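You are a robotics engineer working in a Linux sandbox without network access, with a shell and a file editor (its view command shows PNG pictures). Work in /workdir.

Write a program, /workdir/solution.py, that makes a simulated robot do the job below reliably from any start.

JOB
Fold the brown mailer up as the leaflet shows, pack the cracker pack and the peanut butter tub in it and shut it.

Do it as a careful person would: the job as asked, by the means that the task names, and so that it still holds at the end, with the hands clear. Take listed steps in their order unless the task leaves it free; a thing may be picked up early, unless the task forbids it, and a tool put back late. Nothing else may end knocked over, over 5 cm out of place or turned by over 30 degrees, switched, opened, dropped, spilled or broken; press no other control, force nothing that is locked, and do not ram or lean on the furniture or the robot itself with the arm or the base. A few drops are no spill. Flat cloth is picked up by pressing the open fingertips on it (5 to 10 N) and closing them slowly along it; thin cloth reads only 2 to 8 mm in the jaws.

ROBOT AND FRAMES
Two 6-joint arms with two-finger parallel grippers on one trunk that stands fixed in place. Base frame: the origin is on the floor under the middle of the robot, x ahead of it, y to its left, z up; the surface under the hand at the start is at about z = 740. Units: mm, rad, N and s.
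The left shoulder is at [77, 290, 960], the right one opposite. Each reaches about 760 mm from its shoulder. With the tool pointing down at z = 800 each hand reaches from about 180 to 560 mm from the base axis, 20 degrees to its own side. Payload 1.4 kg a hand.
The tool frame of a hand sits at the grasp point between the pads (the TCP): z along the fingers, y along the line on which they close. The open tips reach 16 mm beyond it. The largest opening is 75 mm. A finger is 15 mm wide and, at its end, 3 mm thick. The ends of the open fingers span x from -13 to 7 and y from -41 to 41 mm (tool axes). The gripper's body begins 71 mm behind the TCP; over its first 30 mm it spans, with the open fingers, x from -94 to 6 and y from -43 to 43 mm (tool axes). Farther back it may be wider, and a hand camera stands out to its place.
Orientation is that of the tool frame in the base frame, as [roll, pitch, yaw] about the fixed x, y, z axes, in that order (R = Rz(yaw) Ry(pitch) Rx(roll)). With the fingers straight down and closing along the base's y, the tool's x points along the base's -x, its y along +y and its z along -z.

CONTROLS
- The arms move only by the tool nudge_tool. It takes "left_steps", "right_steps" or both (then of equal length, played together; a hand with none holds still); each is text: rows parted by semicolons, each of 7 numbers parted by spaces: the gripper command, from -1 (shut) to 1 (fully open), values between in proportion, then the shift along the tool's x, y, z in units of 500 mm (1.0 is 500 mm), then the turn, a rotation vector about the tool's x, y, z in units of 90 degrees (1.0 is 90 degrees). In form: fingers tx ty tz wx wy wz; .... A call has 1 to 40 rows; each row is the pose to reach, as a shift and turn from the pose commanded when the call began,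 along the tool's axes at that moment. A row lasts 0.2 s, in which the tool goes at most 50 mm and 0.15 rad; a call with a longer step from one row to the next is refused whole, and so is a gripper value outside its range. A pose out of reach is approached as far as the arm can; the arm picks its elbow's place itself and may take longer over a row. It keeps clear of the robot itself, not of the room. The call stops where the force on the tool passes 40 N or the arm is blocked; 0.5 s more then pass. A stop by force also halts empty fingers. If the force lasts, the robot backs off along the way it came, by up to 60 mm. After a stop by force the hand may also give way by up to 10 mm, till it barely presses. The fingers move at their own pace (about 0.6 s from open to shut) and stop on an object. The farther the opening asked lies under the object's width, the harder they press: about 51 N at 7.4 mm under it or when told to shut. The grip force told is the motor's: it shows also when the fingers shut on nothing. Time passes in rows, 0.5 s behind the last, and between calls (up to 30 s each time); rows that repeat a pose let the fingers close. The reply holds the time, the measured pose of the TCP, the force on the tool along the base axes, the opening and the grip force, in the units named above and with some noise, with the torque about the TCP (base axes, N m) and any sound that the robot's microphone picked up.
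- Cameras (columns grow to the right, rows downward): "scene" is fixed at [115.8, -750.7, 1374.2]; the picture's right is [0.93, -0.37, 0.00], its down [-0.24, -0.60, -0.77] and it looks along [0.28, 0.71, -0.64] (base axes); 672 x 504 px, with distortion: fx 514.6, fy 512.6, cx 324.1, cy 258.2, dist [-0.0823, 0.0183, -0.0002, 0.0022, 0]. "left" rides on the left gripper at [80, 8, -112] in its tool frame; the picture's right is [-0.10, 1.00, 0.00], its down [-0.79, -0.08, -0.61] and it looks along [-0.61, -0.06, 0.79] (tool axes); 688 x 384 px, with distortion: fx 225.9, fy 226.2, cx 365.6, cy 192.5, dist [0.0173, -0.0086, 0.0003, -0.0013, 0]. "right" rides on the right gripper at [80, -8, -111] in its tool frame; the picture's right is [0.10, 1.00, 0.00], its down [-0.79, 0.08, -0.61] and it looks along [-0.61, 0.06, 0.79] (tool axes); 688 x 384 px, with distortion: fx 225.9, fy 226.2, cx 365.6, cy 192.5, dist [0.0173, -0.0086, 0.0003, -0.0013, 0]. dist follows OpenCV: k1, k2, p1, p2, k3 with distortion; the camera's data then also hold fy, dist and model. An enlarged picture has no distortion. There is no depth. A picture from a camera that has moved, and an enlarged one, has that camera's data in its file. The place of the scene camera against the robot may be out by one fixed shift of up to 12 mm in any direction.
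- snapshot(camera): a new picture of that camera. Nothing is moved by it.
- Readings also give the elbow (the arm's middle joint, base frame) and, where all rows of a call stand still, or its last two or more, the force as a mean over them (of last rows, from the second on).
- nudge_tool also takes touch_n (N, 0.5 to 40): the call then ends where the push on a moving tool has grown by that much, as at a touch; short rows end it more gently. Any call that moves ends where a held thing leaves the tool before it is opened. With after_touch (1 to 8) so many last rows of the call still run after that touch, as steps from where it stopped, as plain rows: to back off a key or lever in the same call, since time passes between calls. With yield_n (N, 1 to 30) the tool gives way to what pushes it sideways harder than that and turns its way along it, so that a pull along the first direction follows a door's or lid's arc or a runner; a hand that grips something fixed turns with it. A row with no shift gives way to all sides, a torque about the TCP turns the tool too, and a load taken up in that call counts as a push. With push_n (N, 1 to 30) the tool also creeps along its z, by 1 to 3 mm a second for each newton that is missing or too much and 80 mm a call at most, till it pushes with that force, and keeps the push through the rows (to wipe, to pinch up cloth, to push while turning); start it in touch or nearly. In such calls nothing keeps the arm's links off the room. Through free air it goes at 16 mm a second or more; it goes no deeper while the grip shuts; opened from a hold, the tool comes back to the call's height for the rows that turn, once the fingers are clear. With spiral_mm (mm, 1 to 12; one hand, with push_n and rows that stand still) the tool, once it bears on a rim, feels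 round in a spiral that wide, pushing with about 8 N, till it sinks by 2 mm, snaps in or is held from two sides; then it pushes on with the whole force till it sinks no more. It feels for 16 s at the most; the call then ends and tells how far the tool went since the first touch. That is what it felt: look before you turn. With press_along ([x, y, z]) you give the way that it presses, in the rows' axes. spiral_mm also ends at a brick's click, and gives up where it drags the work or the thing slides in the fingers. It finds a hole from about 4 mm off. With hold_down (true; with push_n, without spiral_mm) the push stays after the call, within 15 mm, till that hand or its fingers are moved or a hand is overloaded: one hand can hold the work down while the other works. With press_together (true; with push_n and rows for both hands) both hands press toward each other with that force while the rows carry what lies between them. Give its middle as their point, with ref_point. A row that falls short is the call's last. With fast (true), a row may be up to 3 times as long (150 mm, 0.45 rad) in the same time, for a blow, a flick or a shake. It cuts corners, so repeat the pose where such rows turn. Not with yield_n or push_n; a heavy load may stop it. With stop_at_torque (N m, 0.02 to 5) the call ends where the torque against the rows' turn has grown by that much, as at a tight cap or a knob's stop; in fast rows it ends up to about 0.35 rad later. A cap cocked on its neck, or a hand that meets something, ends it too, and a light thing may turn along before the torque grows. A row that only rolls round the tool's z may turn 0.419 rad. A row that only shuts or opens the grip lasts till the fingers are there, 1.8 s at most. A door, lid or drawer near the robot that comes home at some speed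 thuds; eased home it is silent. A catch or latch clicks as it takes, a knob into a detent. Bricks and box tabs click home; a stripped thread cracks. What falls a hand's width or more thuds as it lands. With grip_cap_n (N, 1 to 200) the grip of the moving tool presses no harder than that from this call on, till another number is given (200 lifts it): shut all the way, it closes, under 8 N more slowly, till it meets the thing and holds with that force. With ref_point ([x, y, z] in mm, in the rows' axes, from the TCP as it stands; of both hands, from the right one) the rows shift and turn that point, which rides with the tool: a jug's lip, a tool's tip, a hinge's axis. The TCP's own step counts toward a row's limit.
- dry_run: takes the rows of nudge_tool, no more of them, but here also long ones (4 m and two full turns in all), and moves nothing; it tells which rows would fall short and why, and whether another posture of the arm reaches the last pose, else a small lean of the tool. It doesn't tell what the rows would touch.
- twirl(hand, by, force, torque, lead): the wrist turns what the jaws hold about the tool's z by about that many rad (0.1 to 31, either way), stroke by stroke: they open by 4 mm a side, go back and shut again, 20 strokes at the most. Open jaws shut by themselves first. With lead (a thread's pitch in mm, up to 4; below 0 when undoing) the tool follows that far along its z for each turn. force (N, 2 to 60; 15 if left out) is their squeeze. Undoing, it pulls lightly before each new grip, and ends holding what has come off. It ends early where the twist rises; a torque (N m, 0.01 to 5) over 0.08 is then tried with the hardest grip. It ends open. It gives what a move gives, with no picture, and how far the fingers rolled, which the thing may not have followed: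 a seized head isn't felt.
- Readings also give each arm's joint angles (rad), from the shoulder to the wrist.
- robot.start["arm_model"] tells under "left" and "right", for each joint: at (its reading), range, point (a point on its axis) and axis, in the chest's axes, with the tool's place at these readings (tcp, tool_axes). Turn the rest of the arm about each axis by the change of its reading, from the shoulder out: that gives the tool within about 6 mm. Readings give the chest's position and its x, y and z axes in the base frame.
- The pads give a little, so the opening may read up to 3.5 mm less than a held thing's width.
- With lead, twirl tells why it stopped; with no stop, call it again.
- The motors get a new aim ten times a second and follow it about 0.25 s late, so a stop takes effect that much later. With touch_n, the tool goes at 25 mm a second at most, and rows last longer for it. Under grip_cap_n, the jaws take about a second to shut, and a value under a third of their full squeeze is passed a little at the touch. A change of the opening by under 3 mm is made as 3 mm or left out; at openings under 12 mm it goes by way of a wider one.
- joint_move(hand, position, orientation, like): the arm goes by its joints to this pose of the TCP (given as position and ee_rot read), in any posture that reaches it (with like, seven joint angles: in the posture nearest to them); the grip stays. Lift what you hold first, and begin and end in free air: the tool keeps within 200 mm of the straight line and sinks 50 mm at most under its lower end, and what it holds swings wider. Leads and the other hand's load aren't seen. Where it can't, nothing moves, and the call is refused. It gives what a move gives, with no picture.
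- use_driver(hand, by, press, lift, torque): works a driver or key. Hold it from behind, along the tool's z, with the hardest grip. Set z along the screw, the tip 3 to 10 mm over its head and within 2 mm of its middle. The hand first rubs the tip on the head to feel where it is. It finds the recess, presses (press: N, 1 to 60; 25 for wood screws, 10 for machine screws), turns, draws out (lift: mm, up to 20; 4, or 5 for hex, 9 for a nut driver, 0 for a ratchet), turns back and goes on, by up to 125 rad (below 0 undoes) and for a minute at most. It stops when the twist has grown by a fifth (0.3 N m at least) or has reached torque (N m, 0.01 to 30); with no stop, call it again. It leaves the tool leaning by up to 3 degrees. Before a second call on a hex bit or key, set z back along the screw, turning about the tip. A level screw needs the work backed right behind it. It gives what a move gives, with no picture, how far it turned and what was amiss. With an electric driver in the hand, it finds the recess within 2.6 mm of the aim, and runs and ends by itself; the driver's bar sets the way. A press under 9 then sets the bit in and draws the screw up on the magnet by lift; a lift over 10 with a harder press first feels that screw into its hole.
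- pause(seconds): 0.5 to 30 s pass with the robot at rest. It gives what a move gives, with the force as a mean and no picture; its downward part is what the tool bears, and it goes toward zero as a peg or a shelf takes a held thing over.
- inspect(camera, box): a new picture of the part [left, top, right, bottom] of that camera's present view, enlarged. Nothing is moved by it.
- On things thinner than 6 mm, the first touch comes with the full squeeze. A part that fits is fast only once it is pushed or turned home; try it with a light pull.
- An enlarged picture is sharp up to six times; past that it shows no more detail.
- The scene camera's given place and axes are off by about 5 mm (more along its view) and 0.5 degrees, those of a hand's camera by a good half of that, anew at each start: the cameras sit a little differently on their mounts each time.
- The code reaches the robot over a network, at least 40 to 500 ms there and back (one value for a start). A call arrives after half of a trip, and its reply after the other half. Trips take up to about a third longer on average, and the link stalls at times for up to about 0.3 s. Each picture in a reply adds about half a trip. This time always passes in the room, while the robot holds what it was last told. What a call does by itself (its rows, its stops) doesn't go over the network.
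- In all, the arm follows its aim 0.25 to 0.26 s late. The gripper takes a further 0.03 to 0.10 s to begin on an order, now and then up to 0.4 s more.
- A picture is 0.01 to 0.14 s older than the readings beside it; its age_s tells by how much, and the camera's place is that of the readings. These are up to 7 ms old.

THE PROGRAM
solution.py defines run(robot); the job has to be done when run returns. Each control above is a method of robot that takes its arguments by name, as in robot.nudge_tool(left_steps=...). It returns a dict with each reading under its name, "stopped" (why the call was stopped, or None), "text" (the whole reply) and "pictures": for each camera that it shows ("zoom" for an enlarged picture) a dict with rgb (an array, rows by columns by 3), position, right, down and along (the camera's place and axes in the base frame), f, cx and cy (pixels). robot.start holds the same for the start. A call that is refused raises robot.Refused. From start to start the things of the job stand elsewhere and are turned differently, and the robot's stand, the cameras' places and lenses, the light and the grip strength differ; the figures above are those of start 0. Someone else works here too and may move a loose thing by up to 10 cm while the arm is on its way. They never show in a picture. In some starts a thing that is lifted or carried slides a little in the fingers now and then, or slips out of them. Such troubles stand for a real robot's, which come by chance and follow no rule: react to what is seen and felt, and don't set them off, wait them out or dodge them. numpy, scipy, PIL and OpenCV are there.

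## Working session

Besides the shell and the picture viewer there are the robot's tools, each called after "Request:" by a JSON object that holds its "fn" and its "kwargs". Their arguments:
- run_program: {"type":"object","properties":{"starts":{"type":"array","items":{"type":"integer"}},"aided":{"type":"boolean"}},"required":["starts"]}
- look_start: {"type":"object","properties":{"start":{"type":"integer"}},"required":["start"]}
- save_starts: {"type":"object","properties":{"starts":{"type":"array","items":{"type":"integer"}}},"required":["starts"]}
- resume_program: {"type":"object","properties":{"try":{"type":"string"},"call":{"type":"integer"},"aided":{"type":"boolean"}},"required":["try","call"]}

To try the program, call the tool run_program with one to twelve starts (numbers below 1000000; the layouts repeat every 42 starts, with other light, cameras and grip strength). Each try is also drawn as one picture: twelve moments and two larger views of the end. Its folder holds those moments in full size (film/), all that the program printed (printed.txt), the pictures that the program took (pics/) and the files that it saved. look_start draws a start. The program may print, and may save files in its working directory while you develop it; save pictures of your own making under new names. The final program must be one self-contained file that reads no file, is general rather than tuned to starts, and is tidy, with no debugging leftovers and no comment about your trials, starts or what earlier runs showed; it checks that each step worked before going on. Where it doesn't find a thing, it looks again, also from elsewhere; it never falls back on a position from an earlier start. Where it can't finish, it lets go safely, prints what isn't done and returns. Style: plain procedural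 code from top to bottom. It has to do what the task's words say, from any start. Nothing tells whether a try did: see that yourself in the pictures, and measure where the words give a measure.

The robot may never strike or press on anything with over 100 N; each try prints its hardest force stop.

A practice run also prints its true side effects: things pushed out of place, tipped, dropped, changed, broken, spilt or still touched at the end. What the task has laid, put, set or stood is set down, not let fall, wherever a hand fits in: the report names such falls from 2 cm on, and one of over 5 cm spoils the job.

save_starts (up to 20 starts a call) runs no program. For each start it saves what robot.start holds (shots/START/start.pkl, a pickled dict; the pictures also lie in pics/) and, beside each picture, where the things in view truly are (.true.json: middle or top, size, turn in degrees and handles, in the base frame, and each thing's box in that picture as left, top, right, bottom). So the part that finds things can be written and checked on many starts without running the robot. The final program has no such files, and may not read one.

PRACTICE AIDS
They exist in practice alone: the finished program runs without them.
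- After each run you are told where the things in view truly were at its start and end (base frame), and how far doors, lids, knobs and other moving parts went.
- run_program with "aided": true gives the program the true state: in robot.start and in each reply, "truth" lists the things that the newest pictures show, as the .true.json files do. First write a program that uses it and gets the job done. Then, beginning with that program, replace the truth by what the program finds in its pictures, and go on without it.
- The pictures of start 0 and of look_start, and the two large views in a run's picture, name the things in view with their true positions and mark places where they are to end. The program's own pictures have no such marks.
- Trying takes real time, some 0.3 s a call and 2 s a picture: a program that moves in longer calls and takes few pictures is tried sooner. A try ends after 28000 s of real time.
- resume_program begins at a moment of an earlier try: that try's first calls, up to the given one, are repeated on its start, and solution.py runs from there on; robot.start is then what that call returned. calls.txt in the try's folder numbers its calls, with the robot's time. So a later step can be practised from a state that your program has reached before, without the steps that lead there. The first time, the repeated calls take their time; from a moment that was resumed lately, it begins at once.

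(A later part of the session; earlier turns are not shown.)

```bash
cd /workdir && ls src && wc -l src/*.py && awk 'length>120 {print FILENAME": "FNR": "length}' src/*.py
```

```text
a_geom.py
b_model.py
c_vision.py
d_arm.py
e_look.py
f_hands.py
g_survey.py
h_walls.py
i_roll.py
j_goods.py
k_lid.py
z_run.py
   60 src/a_geom.py
  141 src/b_model.py
  164 src/c_vision.py
  224 src/d_arm.py
  187 src/e_look.py
   92 src/f_hands.py
   73 src/g_survey.py
  238 src/h_walls.py
  170 src/i_roll.py
  238 src/j_goods.py
  183 src/k_lid.py
   56 src/z_run.py
 1826 total
src/b_model.py: 39: 122
src/d_arm.py: 6: 122
src/e_look.py: 90: 124
src/h_walls.py: 27: 121
src/h_walls.py: 142: 124
src/i_roll.py: 35: 121
src/i_roll.py: 61: 122
src/i_roll.py: 83: 123
src/k_lid.py: 28: 125
src/k_lid.py: 55: 126
src/k_lid.py: 143: 125
```

```bash
cd /workdir && cat src/a_geom.py src/b_model.py src/c_vision.py
```

```text
import re

import cv2
import numpy as np
from scipy.optimize import least_squares
from scipy.spatial.distance import cdist
from scipy.spatial.transform import Rotation

HANDS = ('left', 'right')
SIDE = {'left': 1.0, 'right': -1.0}
TABLE = 740.0
DOWN = np.diag([-1.0, 1.0, -1.0])
TIP = np.array([-3.0, 0.0, 16.0])
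state = {}


# ---------------------------------------------------------------- poses

def pose(position=(0, 0, 0), rotation=np.eye(3)):
    T = np.eye(4)
    T[:3, :3], T[:3, 3] = rotation, position
    return T


def turn(axes, *degrees):
    """Rotation about the fixed axes named, in that order."""
    return Rotation.from_euler(axes, degrees if len(axes) > 1 else degrees[0], degrees=True).as_matrix()


def spin(vector):
    return cv2.Rodrigues(np.asarray(vector, float))[0]


def rotvec(R):
    return Rotation.from_matrix(R).as_rotvec()


def inverse(T):
    return pose(-T[:3, :3].T @ T[:3, 3], T[:3, :3].T)


def carry(T, points):
    return np.asarray(points, float) @ T[:3, :3].T + T[:3, 3]


def between(A, B, t):
    return pose(A[:3, 3] + t * (B[:3, 3] - A[:3, 3]), A[:3, :3] @ spin(t * rotvec(A[:3, :3].T @ B[:3, :3])))


def apart(A, B):
    return np.linalg.norm(A[:3, 3] - B[:3, 3]), np.linalg.norm(rotvec(A[:3, :3].T @ B[:3, :3]))


def twist(T):
    return np.r_[T[:3, 3], rotvec(T[:3, :3])]


def untwist(x):
    return pose(x[:3], spin(x[3:6]))


# ---------------------------------------------------------------- the mailer
# Mailer frame: origin under the middle of the floor panel, u towards the lid, v to the left, z up.

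CARD = 3.0


def both_halves(half):
    return half + [(u, -v) for u, v in half[::-1]]


def make_panels():
    """name: (parent, point on the crease, its axis, outline in the flat blank)."""
    notch = [(-134.5 + 10.5 * np.cos(a), 10.5 * np.sin(a)) for a in np.radians([15, 45, 70, 90])]
    corner = [(304.7 + 20 * np.sin(a), 72 + 20 * np.cos(a)) for a in np.radians([0, 30, 60, 90])]
    panels = {
        'floor': (None, (0, 0), (0, 0), both_halves([(-66.5, 108.3), (66.5, 108.3)])),
        'front': ('floor', (-66.5, 0), (0, 1), both_halves(notch + [(-134.5, 105), (-66.5, 105)])),
        'back': ('floor', (66.5, 0), (0, -1), both_halves([(66.5, 105), (135.5, 105)])),
        'lid': ('back', (135.5, 0), (0, -1), both_halves([(135.5, 97), (264, 97)])),
        'flap': ('lid', (264, 0), (0, -1), both_halves([(264, 92)] + corner))}
    ear = [(68.5, 105), (68.5, 162.5), (72.5, 166.5), (117, 166.5), (129.5, 141), (132, 105)]
    inner = [(62.5, 184.1), (60.5, 250), (48, 250), (45.5, 253), (24.5, 253), (22, 250)]
    wing = [(136.5, 97), (138, 106), (143, 117), (152, 128), (165, 139), (178, 148), (191, 156), (235, 156), (256, 97)]
    for hand, s in SIDE.items():
        for name, parent, v, outline in (
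                ('front ear', 'front', 105, [(-u, v) for u, v in ear]),
                ('back ear', 'back', 105, ear),
                ('outer', 'floor', 108.3, [(-67.3, 108.3), (-67.3, 177.3), (67.3, 177.3), (67.3, 108.3)]),
                ('top', hand + ' outer', 177.3, [(-62.5, 177.3), (-62.5, 184.1), (62.5, 184.1), (62.5, 177.3)]),
                ('inner', hand + ' top', 184.1, inner + [(-u, v) for u, v in inner[::-1]]),
                ('wing', 'lid', 97, wing)):
            panels[hand + ' ' + name] = (parent, (0, s * v), (s, 0), [(a, s * b) for a, b in outline])
    return panels


PANELS = make_panels()
NAMES = list(PANELS)
SLOTS = [[(a * 21, b * 99), (a * 49, b * 99), (a * 49, b * 103.5), (a * 21, b * 103.5)] for a in (1, -1) for b in (1, -1)]


def panel_poses(folds):
    """Where each panel is in the mailer frame, for crease angles in degrees."""
    poses = {'floor': np.eye(4)}
    for name in NAMES[1:]:
        parent, point, axis, _ = PANELS[name]
        R, p = spin(np.radians(folds.get(name, 0.0)) * np.r_[axis, 0.0]), np.r_[point, CARD / 2]
        poses[name] = poses[parent] @ pose(p - R @ p, R)
    return poses


def make_rim(spacing=5.0):
    """Points along all panel rims: panel, place, outward normal, and the crease it lies on (0: a cut edge)."""
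    rows = []
    for k, name in enumerate(NAMES):
        creases = [(j, PANELS[n]) for j, n in enumerate(NAMES) if j and name in (n, PANELS[n][0])]
        for loop, sign in [(PANELS[name][3], 1)] + [(slot, -1) for slot in SLOTS if k == 0]:
            loop = np.array(loop, float)
            sign *= np.sign(cv2.contourArea(loop.astype(np.float32), oriented=True))
            for a, b in zip(loop, np.roll(loop, -1, 0)):
                length = np.linalg.norm(b - a)
                count = int(round(length / (spacing if len(loop) > 4 or length > 30 else spacing / 2)))
                normal = sign * np.array([b[1] - a[1], a[0] - b[0]]) / length
                for p in a + np.outer((np.arange(count) + 0.5) / max(count, 1), b - a):
                    on = [j for j, (_, point, axis, _) in creases
                          if abs((p - point) @ normal) < 0.2 and abs(normal @ axis) < 0.01]
                    rows.append(np.r_[k, p, normal, on[0] if on else 0])
    rows = np.array(rows)
    zeros = np.zeros((len(rows), 1))
    return rows[:, 0].astype(int), np.c_[rows[:, 1:3], zeros], np.c_[rows[:, 3:5], zeros], rows[:, 5].astype(int)


def make_sheet():
    """Map of the flat blank, 2 cells a millimetre, holding each panel's number plus one."""
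    sheet = np.zeros((1100, 1100), np.uint8)
    for k, name in enumerate(NAMES):
        cv2.fillPoly(sheet, [np.int32((np.array(PANELS[name][3]) + (160, 275)) * 32)], k + 1, shift=4)
    return sheet


RIM_PANEL, RIM_POINT, RIM_NORMAL, RIM_CREASE = make_rim()
SHEET = make_sheet()


def hangs_on(name, crease):
    return name is not None and (name == crease or hangs_on(PANELS[name][0], crease))


def first_hit(eye, points, poses, skip=None):
    """For rays from eye through points: the share of the way at which card is met, and which panel (-1: none)."""
    nearest, panel = np.full(len(points), np.inf), np.full(len(points), -1)
    for k, name in enumerate(NAMES):
        back = inverse(poses[name])
        e, ray = carry(back, eye), (points - eye) @ back[:3, :3].T
        for level in (0.3, CARD - 0.3):
            t = (level - e[2]) / np.where(np.abs(ray[:, 2]) < 1e-6, 1e-6, ray[:, 2])
            cell = np.clip((e[:2] + t[:, None] * ray[:, :2] + (160, 275)) * 2 + 0.5, 0, 1099).astype(int)
            hit = (SHEET[cell[:, 1], cell[:, 0]] == k + 1) & (t > 0) & (t < nearest)
            if skip is not None:
                hit &= skip != k
            nearest[hit], panel[hit] = t[hit], k
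    return nearest, panel


def visible_edges(eye, folds, only):
    """The rim points of the panels named that show as edges from eye: panel, and place and direction in the blank."""
    poses = panel_poses(folds)
    stack = np.array([poses[n] for n in NAMES])
    local_eye = np.array([carry(inverse(T), eye) for T in stack])[RIM_PANEL]
    side_seen = ((local_eye - RIM_POINT) * RIM_NORMAL).sum(1) > 0
    bent = np.array([True] + [abs(folds.get(n, 0.0)) > 40 for n in NAMES[1:]])[RIM_CREASE]
    wanted = bent & np.isin(NAMES, only)[RIM_PANEL]
    chosen, points = [], []
    for level, face_seen in ((CARD, local_eye[:, 2] > CARD), (0.0, local_eye[:, 2] < 0)):
        index = np.nonzero((face_seen | side_seen) & wanted & ((RIM_CREASE == 0) | (level == 0)))[0]
        chosen.append(index)
        points.append(RIM_POINT[index] + (0, 0, level))
    chosen, points = np.concatenate(chosen), np.vstack(points)
    panel = RIM_PANEL[chosen]
    placed = np.einsum('nij,nj->ni', stack[panel, :3, :3], points) + stack[panel, :3, 3]
    share = first_hit(eye, placed, poses, skip=panel)[0]
    free = (1 - share) * np.linalg.norm(placed - eye, axis=1) < 1.0
    return panel[free], points[free], np.cross((0, 0, 1), RIM_NORMAL[chosen[free]])


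# ---------------------------------------------------------------- the hand

def hand_parts(opening):
    """Corners of the convex pieces of a hand, in its tool frame."""
    def block(x, y, z):
        return [(a, b, c) for a in x for b in y for c in z]

    parts = [block((-94, 7), (-46, 46), (-72, -101)), block((-80, -8), (-35, 35), (-101, -260)),
             block((-10, 105), (-25, 25), (-135, -100))]
    for s in (1, -1):
        def layer(x, thickness, z):
            return block(x, (s * opening / 2, s * (opening / 2 + thickness)), (z,))
        neck, root = layer((-22, 6), 7, -17), layer((-62, 7), 21, -52)
        parts += [layer((-8, 3), 3, 16) + neck, neck + root, root + layer((-94, 7), 23, -64) + layer((-94, 7), 23, -73)]
    return [np.array(part, float) for part in parts]


# ---------------------------------------------------------------- pictures

def given_pose(picture):
    axes = np.array([picture['right'], picture['down'], picture['along']]).T
    return pose(picture['position'], Rotation.from_matrix(axes).as_matrix())


def prepare(picture):
    """A picture without distortion, with its camera pose, log colours and the slopes of brightness and hue."""
    K = np.array([[picture['f'], 0, picture['cx']], [0, picture.get('fy', picture['f']), picture['cy']], [0, 0, 1.0]])
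    rgb = np.ascontiguousarray(picture['rgb'])
    if picture.get('dist') is not None:
        rgb = cv2.undistort(rgb, K, np.array(picture['dist'], float))
    log = np.log(cv2.GaussianBlur(rgb.astype(np.float32), (0, 0), 0.8) + 6)
    hue = log[..., 0] - log[..., 2]
    hidden = cv2.dilate(np.uint8(rgb.max(2) == 0), np.ones((5, 5)))
    layers = [log.mean(2), cv2.GaussianBlur(hue, (0, 0), 0.8)]
    slopes = [cv2.Sobel(a, cv2.CV_32F, dx, 1 - dx, scale=1 / 8) for a in layers for dx in (1, 0)]
    return {'rgb': rgb, 'K': K, 'pose': given_pose(picture), 'log': log, 'hue': hue,
            'hidden': hidden.astype(np.float32), 'slopes': np.dstack(slopes)}


def hide(view, parts, margin):
    """Marks the pixels covered by convex pieces, given in the camera's frame, as hidden."""
    mask = np.zeros(view['hidden'].shape, np.uint8)
    for corners in parts:
        if corners[:, 2].min() > 8:
            cv2.fillConvexPoly(mask, cv2.convexHull(np.int32(np.clip(pixels(view, corners), -9000, 9000))), 1)
    view['hidden'] = np.maximum(view['hidden'], cv2.dilate(mask, np.ones((2 * margin + 1,) * 2)))


def pixels(view, points):
    """Pixels of points given in the camera's frame."""
    p = points @ view['K'].T
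    return p[..., :2] / np.maximum(p[..., 2:], 1.0)


def sample(image, where, outside=0.0):
    where = np.asarray(where, np.float32)
    grid = where if where.ndim == 3 else where[:, None]
    values = cv2.remap(image, grid, None, cv2.INTER_LINEAR, borderValue=(outside,) * 4)
    return values if where.ndim == 3 else values[:, 0]


def edge_strength(view, where, normal):
    """From 0 to 1: how clearly the picture has an edge across normal at these pixels."""
    g = sample(view['slopes'], where)
    nx, ny = normal[:, :1], normal[:, 1:]
    across = np.hypot((g[..., 0] * nx + g[..., 1] * ny) / 0.05, (g[..., 2] * nx + g[..., 3] * ny) / 0.025)
    along = np.hypot((g[..., 0] * ny - g[..., 1] * nx) / 0.05, (g[..., 2] * ny - g[..., 3] * nx) / 0.025)
    clear = np.maximum(across - 1.5 * along, 0) ** 2
    return clear / (1 + clear) * (1 - sample(view['hidden'], where, 1.0))


def place_edges(view, edges, mailer, folds):
    """Edge points in the mailer's and the camera's frame, their pixels, and their normals in the picture."""
    panel, points, tangents = edges
    poses = panel_poses(folds)
    stack = np.array([poses[n] for n in NAMES])[panel]
    inside = np.einsum('nij,nj->ni', stack[:, :3, :3], points) + stack[:, :3, 3]
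    seen = carry(mailer, inside)
    where = pixels(view, seen)
    along = pixels(view, seen + np.einsum('nij,nj->ni', stack[:, :3, :3], tangents) @ mailer[:3, :3].T) - where
    scale = np.maximum(np.linalg.norm(along, axis=1), 1e-9)
    return inside, seen, where, along[:, ::-1] * (1, -1) / scale[:, None], np.minimum(scale, 1.5), poses


def edges_in_view(view, mailer, folds, only=NAMES):
    edges = visible_edges(inverse(mailer)[:3, 3], folds, only)
    seen, where = place_edges(view, edges, mailer, folds)[1:3]
    keep = (seen[:, 2] > 20) & (sample(view['hidden'], where, 1.0) < 0.5)
    return [a[keep] for a in edges]


def edge_support(view, mailer, folds, only=NAMES, slack=1.5):
    """Edge strength met by each visible rim point, the weight of each and its pixel."""
    edges = edges_in_view(view, mailer, folds, only)
    if not len(edges[0]):
        return np.zeros(0), np.zeros(0), np.zeros((0, 2))
    where, normal, scale = place_edges(view, edges, mailer, folds)[2:5]
    offsets = np.linspace(-slack, slack, 5)[None, :, None]
    return edge_strength(view, where[:, None] + offsets * normal[:, None], normal).max(1), scale, where


def fit_mailer(view, mailer, folds, free, prior, start, only=NAMES):
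    """Draws the mailer's rims onto the picture's edges.

    mailer is its expected pose in the camera's frame, free the creases that may change, prior the information
    matrix of the shift, turn and crease angles (degrees). Gives the pose, the folds and the picture's information.
    """
    x = np.array(start, float)
    moved = np.array([[hangs_on(n, crease) for crease in free] for n in NAMES], float).reshape(len(NAMES), -1)
    information = np.zeros_like(prior)

    def current():
        return mailer @ untwist(x), {**folds, **{n: folds.get(n, 0.0) + d for n, d in zip(free, x[6:])}}

    for width in (5, 3, 2, 1.3, 1):
        edges = edges_in_view(view, *current(), only)
        if len(edges[0]) < 20:
            break
        offsets = np.arange(-3 * width - 1, 3 * width + 1.01, max(0.5, width / 6))
        for _ in range(3):
            T, now = current()
            inside, seen, where, normal, scale, poses = place_edges(view, edges, T, now)
            strength = edge_strength(view, where[:, None] + offsets[None, :, None] * normal[:, None], normal)
            bell = np.exp(-0.5 * (offsets / width) ** 2)
            belief = strength ** 2 * bell
            total = belief.sum(1) + 1e-9
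            shift = belief @ offsets / total
            weight = scale * total / (total + 0.03 * bell.sum()) / (4 * (1 + 0.25 * width ** 2))
            slope = normal * np.diag(view['K'])[:2] / seen[:, 2:]
            slope = np.c_[slope, -(slope * seen[:, :2]).sum(1) / seen[:, 2]] @ T[:3, :3]
            columns = [slope, np.cross(inside, slope)]
            for j, name in enumerate(free):
                axis = poses[name][:3, :3] @ np.r_[PANELS[name][2], 0.0]
                arm = inside - carry(poses[name], np.r_[PANELS[name][1], CARD / 2])
                columns.append((np.radians(np.cross(axis, arm) * slope).sum(1) * moved[edges[0], j])[:, None])
            J = np.hstack(columns)
            information = J.T @ (J * weight[:, None])
            x += 1.3 * np.linalg.solve(information + prior, J.T @ (weight * shift) - prior @ x)
    return *current(), information


def edge_maps(view, blur):
    """Blurred edge strength for eight directions, stacked one under the other."""
    if ('maps', blur) not in view:
        g, maps = view['slopes'], []
        for a in np.arange(8) * np.pi / 8:
            nx, ny = np.float32([np.cos(a), np.sin(a)])
            across = np.hypot((g[..., 0] * nx + g[..., 1] * ny) / 0.05, (g[..., 2] * nx + g[..., 3] * ny) / 0.025)
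            along = np.hypot((g[..., 0] * ny - g[..., 1] * nx) / 0.05, (g[..., 2] * ny - g[..., 3] * nx) / 0.025)
            clear = np.maximum(across - 1.5 * along, 0) ** 2
            strength = (clear / (1 + clear)) ** 2 * (1 - view['hidden'])
            near = cv2.GaussianBlur(cv2.dilate(strength, np.ones((3, 3))), (0, 0), blur)
            maps.append(near - cv2.GaussianBlur(near, (0, 0), 4 * blur))
        view['maps', blur] = maps
    return view['maps', blur]


def rate_poses(view, mailer, folds, changes, blur, only=NAMES):
    """How well the rims meet edges for each change of the mailer's pose (in the mailer's frame)."""
    edges = [a[::2] for a in visible_edges(inverse(mailer)[:3, 3], folds, only)]
    inside, _, _, normal, scale, _ = place_edges(view, edges, mailer, folds)
    direction = np.int32(np.round(np.arctan2(normal[:, 1], normal[:, 0]) * 8 / np.pi)) % 8
    poses, score = mailer @ np.asarray(changes), np.zeros(len(changes))
    for k, image in enumerate(edge_maps(view, blur)):
        points = inside[direction == k]
        if len(points):
            seen = points @ poses[:, :3, :3].transpose(0, 2, 1) + poses[:, None, :3, 3]
            score += sample(image, pixels(view, seen)) @ scale[direction == k]
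    return score


def best_few(scores, places, count, distance):
    chosen = []
    for k in np.argsort(-scores):
        if all(np.linalg.norm(places[k] - places[j]) > distance for j in chosen):
            chosen.append(k)
            if len(chosen) == count:
                break
    return chosen
```

```bash
cd /workdir && cat src/d_arm.py src/e_look.py
```

```text
# ---------------------------------------------------------------- the arms
# state['x'] holds all that is estimated from pictures, state['P'] its covariance: for each arm its joint offsets,
# sag, joint gains, base and camera mount errors; the scene camera's error; the mailer's x, y and turn.

JOINT_RANGE = np.array([[-2.58, 2.58], [-1.535, 2.059], [0.035, 3.054], [-1.535, 1.535], [0.035, 3.106], [-2.059, 2.059]])
JOINT_STIFFNESS = np.array([80, 80, 80, 10, 10, 10.0])
LINK_WEIGHT = np.array([14.4, 9.6, 4.6, 3.9, 7.8])
STRAIGHT_ELBOW = 0.45
WRIST_TO_TCP = np.array([44.0, 0.0, 166.3])
BLOCK = {'left': slice(0, 30), 'right': slice(30, 60), 'scene': slice(60, 66), 'mailer': slice(66, 69)}
MM_DEG = np.array([1, 1, 1, np.pi / 180, np.pi / 180, np.pi / 180])
ARM_MEAN = np.r_[np.zeros(6), 0, 0.05, 0.12, 0.4, 0.4, 0.4, np.zeros(18)]
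ARM_SPREAD = np.r_[1, 1.5, 1.5, 3, 2.5, 3.5, 0.01, 0.08, 0.1, 0.4, 0.6, 0.6, 0.5, 0.4, 0.6, 0.6, 0.4, 0.2,
                   4, 4, 3, 0.4, 0.7, 0.1, 2, 2, 2, 0.3, 0.3, 0.3]


class Failure(Exception):
    pass


def arm_chain(hand, q):
    """The tool's pose at joint angles q, with a point on each joint's axis and that axis."""
    s = SIDE[hand]
    R, p, points, axes = np.eye(3), np.array([60, 300 * s, 960.0]), [], []
    for link, axis, angle in (((0, 0, 0), (0, 0, -s), q[0]), ((20, 0, 0), (0, 1, 0), q[1]),
                              ((0, 0, 264), (0, 1, 0), q[2]), ((-60, 0, 245), (0, 1, 0), q[3] - np.pi / 2),
                              ((74, 0, 0), (0, 0, s), q[4] - np.pi / 2), ((0, 0, 0), (-s, 0, 0), q[5])):
        p = p + R @ link
        points.append(p)
        axes.append(R @ axis)
        R = R @ spin(np.multiply(axis, angle))
    R = R @ [[0, 0, 1], [0, 1, 0], [-1, 0, 0]]
    return pose(p + R @ WRIST_TO_TCP, R), np.array(points), np.array(axes)


def joints_for(hand, T):
    """Joint angles that give the tool pose T, or come as near as the arm's length allows."""
    s = SIDE[hand]
    wrist = T[:3, 3] - T[:3, :3] @ WRIST_TO_TCP - (60, 300 * s, 960)
    heading = np.arctan2(wrist[1], wrist[0])
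    R = spin([0, 0, -heading]) @ T[:3, :3]
    pitch, swing = np.arctan2(-R[2, 2], R[0, 2]), np.arcsin(np.clip(R[1, 2], -1, 1))
    across = (spin([0, pitch, 0]) @ spin([0, 0, swing])).T @ R[:, 1]
    out, up = np.hypot(*wrist[:2]) - 20 - 74 * np.cos(pitch), wrist[2] + 74 * np.sin(pitch)
    upper, fore = 264.0, np.hypot(245, 60)
    elbow = np.arccos(np.clip((out ** 2 + up ** 2 - upper ** 2 - fore ** 2) / (2 * upper * fore), -1, 0.99))
    shoulder = np.arctan2(out, up) - np.arctan2(fore * np.sin(elbow), upper + fore * np.cos(elbow))
    elbow += np.arctan2(60, 245)
    return np.array([-s * heading, shoulder, elbow, pitch - shoulder - elbow + np.pi / 2, np.pi / 2 + s * swing,
                     -s * np.arctan2(across[2], across[1])])


def joint_margin(hand, T):
    q = joints_for(hand, T)
    return min((q - JOINT_RANGE[:, 0]).min(), (JOINT_RANGE[:, 1] - q).min(), q[2] - STRAIGHT_ELBOW)


def joint_errors(hand, q, errors):
    T, p, axes = arm_chain(hand, q)
    centres = np.array([(p[1] + p[2]) / 2, (p[2] + p[3]) / 2, (p[3] + p[4]) / 2, p[4], carry(T, (-30, 0, -100))])
    lever = (centres[None] - p[:, None]) / 1000
    load = np.triu(lever[..., 0] * axes[:, 1:2] - lever[..., 1] * axes[:, :1], -1) @ LINK_WEIGHT
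    return np.radians(errors[0] + errors[1] * load + errors[2] * (q - (0.5, 0.5, 1.5, 0.8, 1.5, 0.5)))


def base_error(hand, errors):
    base = pose((60, 300 * SIDE[hand], 960))
    return base @ untwist(errors[3] * MM_DEG) @ inverse(base)


def true_tool(hand, reading, x=None):
    """Where the tool truly is when the robot reads this pose."""
    errors, q = (state['x'] if x is None else x)[BLOCK[hand]].reshape(5, 6), joints_for(hand, reading)
    return base_error(hand, errors) @ arm_chain(hand, q + joint_errors(hand, q, errors))[0]


def reading_for(hand, T):
    """The pose to command so that the tool truly gets to T."""
    errors = state['x'][BLOCK[hand]].reshape(5, 6)
    goal = joints_for(hand, inverse(base_error(hand, errors)) @ T)
    q = goal - joint_errors(hand, goal - joint_errors(hand, goal, errors), errors)
    return arm_chain(hand, np.clip(q, JOINT_RANGE[:, 0] + 0.015, JOINT_RANGE[:, 1] - 0.015))[0]


def pressing(hand, T, force, point=TIP):
    """The pose to aim at so that the soft arm, held at T, pushes with this force (base axes) at a point of the tool."""
    q = joints_for(hand, T)
    _, points, axes = arm_chain(hand, q)
    torques = np.cross(axes, (carry(T, point) - points) / 1000) @ force
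    return arm_chain(hand, q + torques / JOINT_STIFFNESS)[0]


def reading(hand):
    reply = state['reply']
    return pose(reply[hand + '_position'], Rotation.from_euler('xyz', reply[hand + '_ee_rot']).as_matrix())


def tool(hand):
    return true_tool(hand, reading(hand))


def aimed(hand):
    return true_tool(hand, state['command'][hand])


def begin(robot):
    state.update(robot=robot, reply=robot.start, opening={hand: 75.0 for hand in HANDS}, unsure=set(),
                 folds={}, latched=set(), clicks=0, random=np.random.default_rng(0),
                 x=np.r_[ARM_MEAN, ARM_MEAN, np.zeros(6), 360, 0, 0],
                 P=np.diag(np.r_[ARM_SPREAD, ARM_SPREAD, 8, 8, 8, 0.5, 0.5, 0.5, 70, 90, 30] ** 2))
    state['command'] = {hand: reading(hand) for hand in HANDS}
    state['mount'] = {hand: inverse(reading(hand)) @ given_pose(robot.start['pictures'][hand]) for hand in HANDS}


# ---------------------------------------------------------------- moving

def on_the_way(hand, A, B, share):
    """A pose on the straight line from A to B; wide turns are made as the joints would make them."""
    T = between(A, B, share)
    if apart(A, B)[1] > 0.5 and share < 1:
        T[:3, :3] = arm_chain(hand, (1 - share) * joints_for(hand, A) + share * joints_for(hand, B))[0][:3, :3]
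    return T


def plan_rows(paths, step):
    """One command and opening a row, taking the hands together through their lists of true poses and openings."""
    rows = {hand: [(state['command'][hand], state['opening'][hand])] for hand in paths}
    at = {hand: (aimed(hand), state['opening'][hand]) for hand in paths}
    for k in range(max(len(path) for path in paths.values())):
        to = {hand: path[min(k, len(path) - 1)] for hand, path in paths.items()}
        gaps = np.array([apart(at[hand][0], to[hand][0]) for hand in paths])
        count = max(1, int(np.ceil((gaps / (step, min(0.13, step / 100))).max() - 0.01)))
        for share in np.arange(1, count + 1) / count:
            goals = {hand: reading_for(hand, on_the_way(hand, at[hand][0], to[hand][0], share)) for hand in paths}
            parts = int(max(np.divide(apart(rows[hand][-1][0], T), (48, 0.145)).max() for hand, T in goals.items())) + 1
            for hand, T in goals.items():
                opening = at[hand][1] + share * (to[hand][1] - at[hand][1])
                rows[hand] += [(between(rows[hand][-1][0], T, (i + 1) / parts), opening) for i in range(parts)]
        at = to
    return {hand: line[1:] for hand, line in rows.items()}


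def with_openings(hand, path):
    """A pose, or a list of poses and (pose, opening) pairs, as a list of pairs."""
    opening, pairs = state['opening'][hand], []
    for item in path if isinstance(path, list) else [path]:
        T, opening = item if isinstance(item, tuple) else (item, opening)
        pairs.append((T, opening))
    return pairs


def play(rows, options):
    """Sends up to 40 rows for each hand. Gives the number of rows that were played before any stop."""
    steps = {}
    for hand, line in rows.items():
        back = inverse(state['command'][hand])
        numbers = [np.r_[opening / 37.5 - 1, twist(back @ T) / np.repeat([500, np.pi / 2], 3)] for T, opening in line]
        steps[hand + '_steps'] = '; '.join(' '.join('%.5f' % n for n in row) for row in numbers)
    reply = state['reply'] = state['robot'].nudge_tool(**steps, **options)
    last = re.search(r'(?:stopped in|as far as the arm can:) row (\d+)', (reply['stopped'] or '') + reply['text'])
    done = int(last[1]) if last else len(line)
    state['clicks'] += reply['text'].count('click')
    for hand, line in rows.items():
        state['command'][hand], state['opening'][hand] = line[done - 1]
    for hand in HANDS:
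        if reply['stopped'] or hand + ' hand out of reach' in reply['text']:
            state['command'][hand] = reading(hand)
            state['unsure'].add(hand)
    return done


def move(paths, step=40.0, **options):
    """Plays a path for each hand named, in steps of so many millimetres. Gives False if a hand was blocked."""
    rows = plan_rows({hand: with_openings(hand, path) for hand, path in paths.items()}, step)
    waiting = {hand: (state['command'][hand], state['opening'][hand]) for hand in HANDS if hand not in paths}
    while len(next(iter(rows.values()))):
        done = play({hand: line[:40] for hand, line in rows.items()}, options)
        rows = {hand: line[done:] for hand, line in rows.items()}
        stopped = state['reply']['stopped']
        blocked = bool(stopped) and 'held thing' not in stopped or 'would meet' in state['reply']['text']
        if stopped or 'out of reach' in state['reply']['text']:
            goals = {hand: line[0] for hand, line in rows.items() if line and not blocked}
            goals.update(waiting if stopped else {})
            if goals:
                play(plan_rows({hand: [(true_tool(hand, T), opening)] for hand, (T, opening) in goals.items()}, 10), {})
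        if blocked:
            return False
    return True


def resync(hands):
    """After a stop the robot's command is only known roughly; in free air a move by the joints sets it anew."""
    for hand in hands:
        T = state['command'][hand]
        if hand in state['unsure'] or apart(T, reading(hand))[0] > 10:
            try:
                state['reply'] = state['robot'].joint_move(
                    hand=hand, position=T[:3, 3].tolist(), like=list(state['reply'][hand + '_joint angles']),
                    orientation=Rotation.from_matrix(T[:3, :3]).as_euler('xyz').tolist())
                state['unsure'].discard(hand)
            except state['robot'].Refused:
                pass


def pause(seconds):
    state['reply'] = state['robot'].pause(seconds=seconds)


def set_grip(hand, opening, newtons=200):
    """Opens or shuts a hand where it stands, and gives the opening that it then reads."""
    move({hand: [(aimed(hand), opening)] * 5}, grip_cap_n=newtons)
    return state['reply'][hand + '_opening']


def settle(goals, tolerance=1.5, tries=3):
    """Works off the joints' friction: corrects the aim till the fingertips stand at their goals."""
    for _ in range(tries):
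        misses = {hand: carry(goal, TIP) - carry(tool(hand), TIP) for hand, goal in goals.items()}
        off = {hand: miss for hand, miss in misses.items() if np.linalg.norm(miss) > tolerance}
        if not off:
            return
        move({hand: pose(0.8 * np.clip(miss, -8, 8)) @ aimed(hand) for hand, miss in off.items()})


# ---------------------------------------------------------------- keeping track of the mailer

def mailer_pose(x=None):
    east, north, heading = (state['x'] if x is None else x)[BLOCK['mailer']]
    return pose((east, north, TABLE), spin([0, 0, np.radians(heading)]))


def camera_pose(view, x=None):
    x, camera = state['x'] if x is None else x, view['camera']
    if camera == 'scene':
        return view['pose'] @ untwist(x[BLOCK['scene']] * MM_DEG)
    mount = state['mount'][camera]
    return true_tool(camera, view['pose'] @ inverse(mount), x) @ mount @ untwist(x[BLOCK[camera]][24:] * MM_DEG)


def mailer_in(view, x=None):
    return inverse(camera_pose(view, x)) @ mailer_pose(x)


def arm_parts(hand):
    """Convex pieces of a whole arm, in the base frame."""
    T = tool(hand)
    points = arm_chain(hand, joints_for(hand, T))[1]
    cube = np.array([(a, b, c) for a in (-1, 1) for b in (-1, 1) for c in (-1, 1)]) * 38.0
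    links = [np.vstack([a + cube, b + cube]) for a, b in zip(points[:4], points[1:5])]
    return [carry(T, part) for part in hand_parts(state['reply'][hand + '_opening'])] + links


def open_view(picture, camera):
    """A prepared picture in which the robot's own parts are marked as hidden."""
    view = dict(prepare(picture), camera=camera)
    back = inverse(camera_pose(view))
    for hand in HANDS:
        if hand == camera:
            mount = inverse(state['mount'][hand])
            parts = [carry(mount, part) for part in hand_parts(state['reply'][hand + '_opening'])]
        else:
            parts = [carry(back, part) for part in arm_parts(hand)]
        hide(view, parts, int(view['K'][0, 0] / (32 if hand == camera else 100)))
    return view


def take_view(camera):
    return open_view(state['robot'].snapshot(camera=camera)['pictures'][camera], camera)


def expectation(view):
    """The mailer's expected pose in the camera's frame, its slopes by the estimate, and the covariance of its error."""
    x, expected = state['x'], mailer_in(view)
    slopes = np.zeros((6, len(x)))
    for k in np.r_[BLOCK[view['camera']], BLOCK['mailer']]:
        slopes[:, k] = twist(inverse(expected) @ mailer_in(view, x + 0.01 * (np.arange(len(x)) == k))) / 0.01
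    noise = np.diag((np.array([0.4, 0.4, 0.4, 0.05, 0.05, 0.05]) * MM_DEG) ** 2)
    if view['camera'] != 'scene':
        wrist = np.vstack([np.cross(np.eye(3), -inverse(expected)[:3, 3]).T, np.eye(3)])
        noise += wrist @ wrist.T * np.radians(0.2) ** 2
    return expected, slopes, slopes @ state['P'] @ slopes.T + noise


def search_poses(view, expected, spread, only):
    """The few most promising shifts and turns of the mailer within a wide spread."""
    root, random = np.linalg.cholesky(spread), state['random']
    points, shrink = random.normal(size=(3000, 6)) * 1.2, 0.3
    for blur in (7, 4, 2):
        changes = np.tile(np.eye(4), (len(points), 1, 1))
        changes[:, :3, 3] = points @ root.T[:, :3]
        changes[:, :3, :3] = Rotation.from_rotvec(points @ root.T[:, 3:]).as_matrix()
        scores = rate_poses(view, expected, state['folds'], changes, blur, only)
        scores = scores / (abs(scores).max() + 1e-9) - 0.006 * (points ** 2).sum(1)
        if blur > 2:
            points = np.repeat(points[np.argsort(-scores)[:40]], 40, axis=0) + shrink * random.normal(size=(1600, 6))
            shrink *= 0.4
    return points[best_few(scores, points, 3, 0.6)] @ root.T


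def match_view(view, only=NAMES, near=None):
    """Fits the panels named to a view, letting the folded creases give a little. near: a pose to start from."""
    folds = state['folds']
    free = [name for name in folds if name not in state['latched']]
    expected, slopes, spread = expectation(view)
    prior = np.diag(np.r_[np.zeros(6), np.full(len(free), 3.0 ** -2)])
    prior[:6, :6] = np.linalg.inv(spread)
    blur = view['K'][0, 0] * np.sqrt(np.trace(spread[:3, :3])) / np.linalg.norm(expected[:3, 3])
    starts = [np.zeros(6) if near is None else twist(inverse(expected) @ near)]
    if near is None and blur > 4:
        starts += list(search_poses(view, expected, spread, only))
    matches = []
    for start in starts:
        found, angles, information = fit_mailer(view, expected, folds, free, prior, np.r_[start, np.zeros(len(free))], only)
        strength, weight, _ = edge_support(view, found, angles, only)
        change = twist(inverse(expected) @ found)
        surprise = change @ prior[:6, :6] @ change
        matches.append({'score': strength @ weight - 0.5 * surprise, 'support': strength @ weight / (weight.sum() + 10),
                        'surprise': surprise, 'pose': found, 'folds': angles, 'change': change, 'slopes': slopes,
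                        'spread': spread, 'left_over': np.linalg.inv(information + prior)})
    return max(matches, key=lambda match: match['score'])


def absorb(match):
    """Takes a match into the estimate."""
    gain = state['P'] @ match['slopes'].T @ np.linalg.inv(match['spread'])
    state['x'] = state['x'] + gain @ match['change']
    state['P'] = state['P'] - gain @ (match['spread'] - match['left_over'][:6, :6]) @ gain.T
    state['folds'] = match['folds']


def loosen(shift, degrees):
    """The mailer may have moved by about this much."""
    state['P'] = state['P'] + np.diag(np.r_[np.zeros(66), shift, shift, degrees] ** 2)


def forget_mailer(place, spread):
    block = BLOCK['mailer']
    state['x'][block], state['P'][block], state['P'][:, block] = place, 0, 0
    state['P'][block, block] = np.diag(np.square(spread))


def search_blank(view):
    """The best match of the flat blank anywhere in front of the robot, and the place that it started from."""
    grid = np.array([(x, y) for x in range(230, 500, 10) for y in range(-230, 231, 10)], float)
    found = []
    for heading in range(-56, 57, 7):
        forget_mailer((360, 0, heading), (1, 1, 1))
        changes = inverse(mailer_pose()) @ [pose((x, y, TABLE), mailer_pose()[:3, :3]) for x, y in grid]
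        scores = rate_poses(view, mailer_in(view), {}, changes, 6)
        found += [(scores[k], *grid[k], heading) for k in best_few(scores, grid, 3, 35)]
    found = np.array(found)
    matches = []
    for k in best_few(found[:, 0], found[:, 1:] * (1, 1, 3), 5, 40):
        forget_mailer(found[k, 1:], (18, 18, 5))
        matches.append((match_view(view), found[k, 1:]))
    return max(matches, key=lambda pair: pair[0]['score'])


def without(creases):
    return [name for name in NAMES if not any(hangs_on(name, crease) for crease in creases)]


def evidence(views, poses, folds, only):
    """How much of the pictures' edges these folds explain; rims that fall on one another count once."""
    total = 0.0
    for view, T in zip(views, poses):
        strength, weight, where = edge_support(view, T, folds, only)
        crowd = np.exp(-cdist(where, where, 'sqeuclidean') / 12.5) @ weight
        total += (strength - 0.3) @ (weight / np.maximum(crowd, 1.25))
    return total


def fit_views(views, ranges):
    """Places the mailer by its steady panels, tries each angle of the creases in ranges, then fits all together."""
    x, P, pending = state['x'], state['P'], list(ranges)
    matches = [match_view(view, without(pending)) for view in views]
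    best = max(matches, key=lambda match: match['score'])
    absorb(best)
    poses = [(match if match is best else match_view(view, without(pending)))['pose']
             for view, match in zip(views, matches)]
    for name, (low, high) in ranges.items():
        pending.remove(name)
        trials = [{**state['folds'], name: angle} for angle in np.arange(low, high + 1, 3.0)]
        state['folds'] = max(trials, key=lambda folds: evidence(views, poses, folds, without(pending)))
    state.update(x=x, P=P)
    supports = []
    for view, T in zip(views, poses):
        match = match_view(view, near=T)
        absorb(match)
        supports.append(match['support'] if match['surprise'] < 40 else 0.0)
    return np.mean(supports)


def look(ranges=None, cameras=HANDS, enough=0.58):
    """Finds the mailer anew, searching ever wider till enough of its rims meet edges in the pictures.

    ranges: creases to be measured, each with the least and greatest angle it may have.
    """
    views = [take_view(camera) for camera in cameras]
    before, results = {key: state[key] for key in ('x', 'P', 'folds')}, []
    for shift, degrees in ((0, 0), (20, 7), (55, 18)):
        state.update(before)
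        loosen(shift, degrees)
        support = fit_views(views, ranges or {})
        results.append((support - shift / 2000, {key: state[key] for key in before}))
        if support > enough:
            break
    support, best = max(results, key=lambda result: result[0])
    state.update(best if support > 0.33 else before)
    return support > 0.33
```

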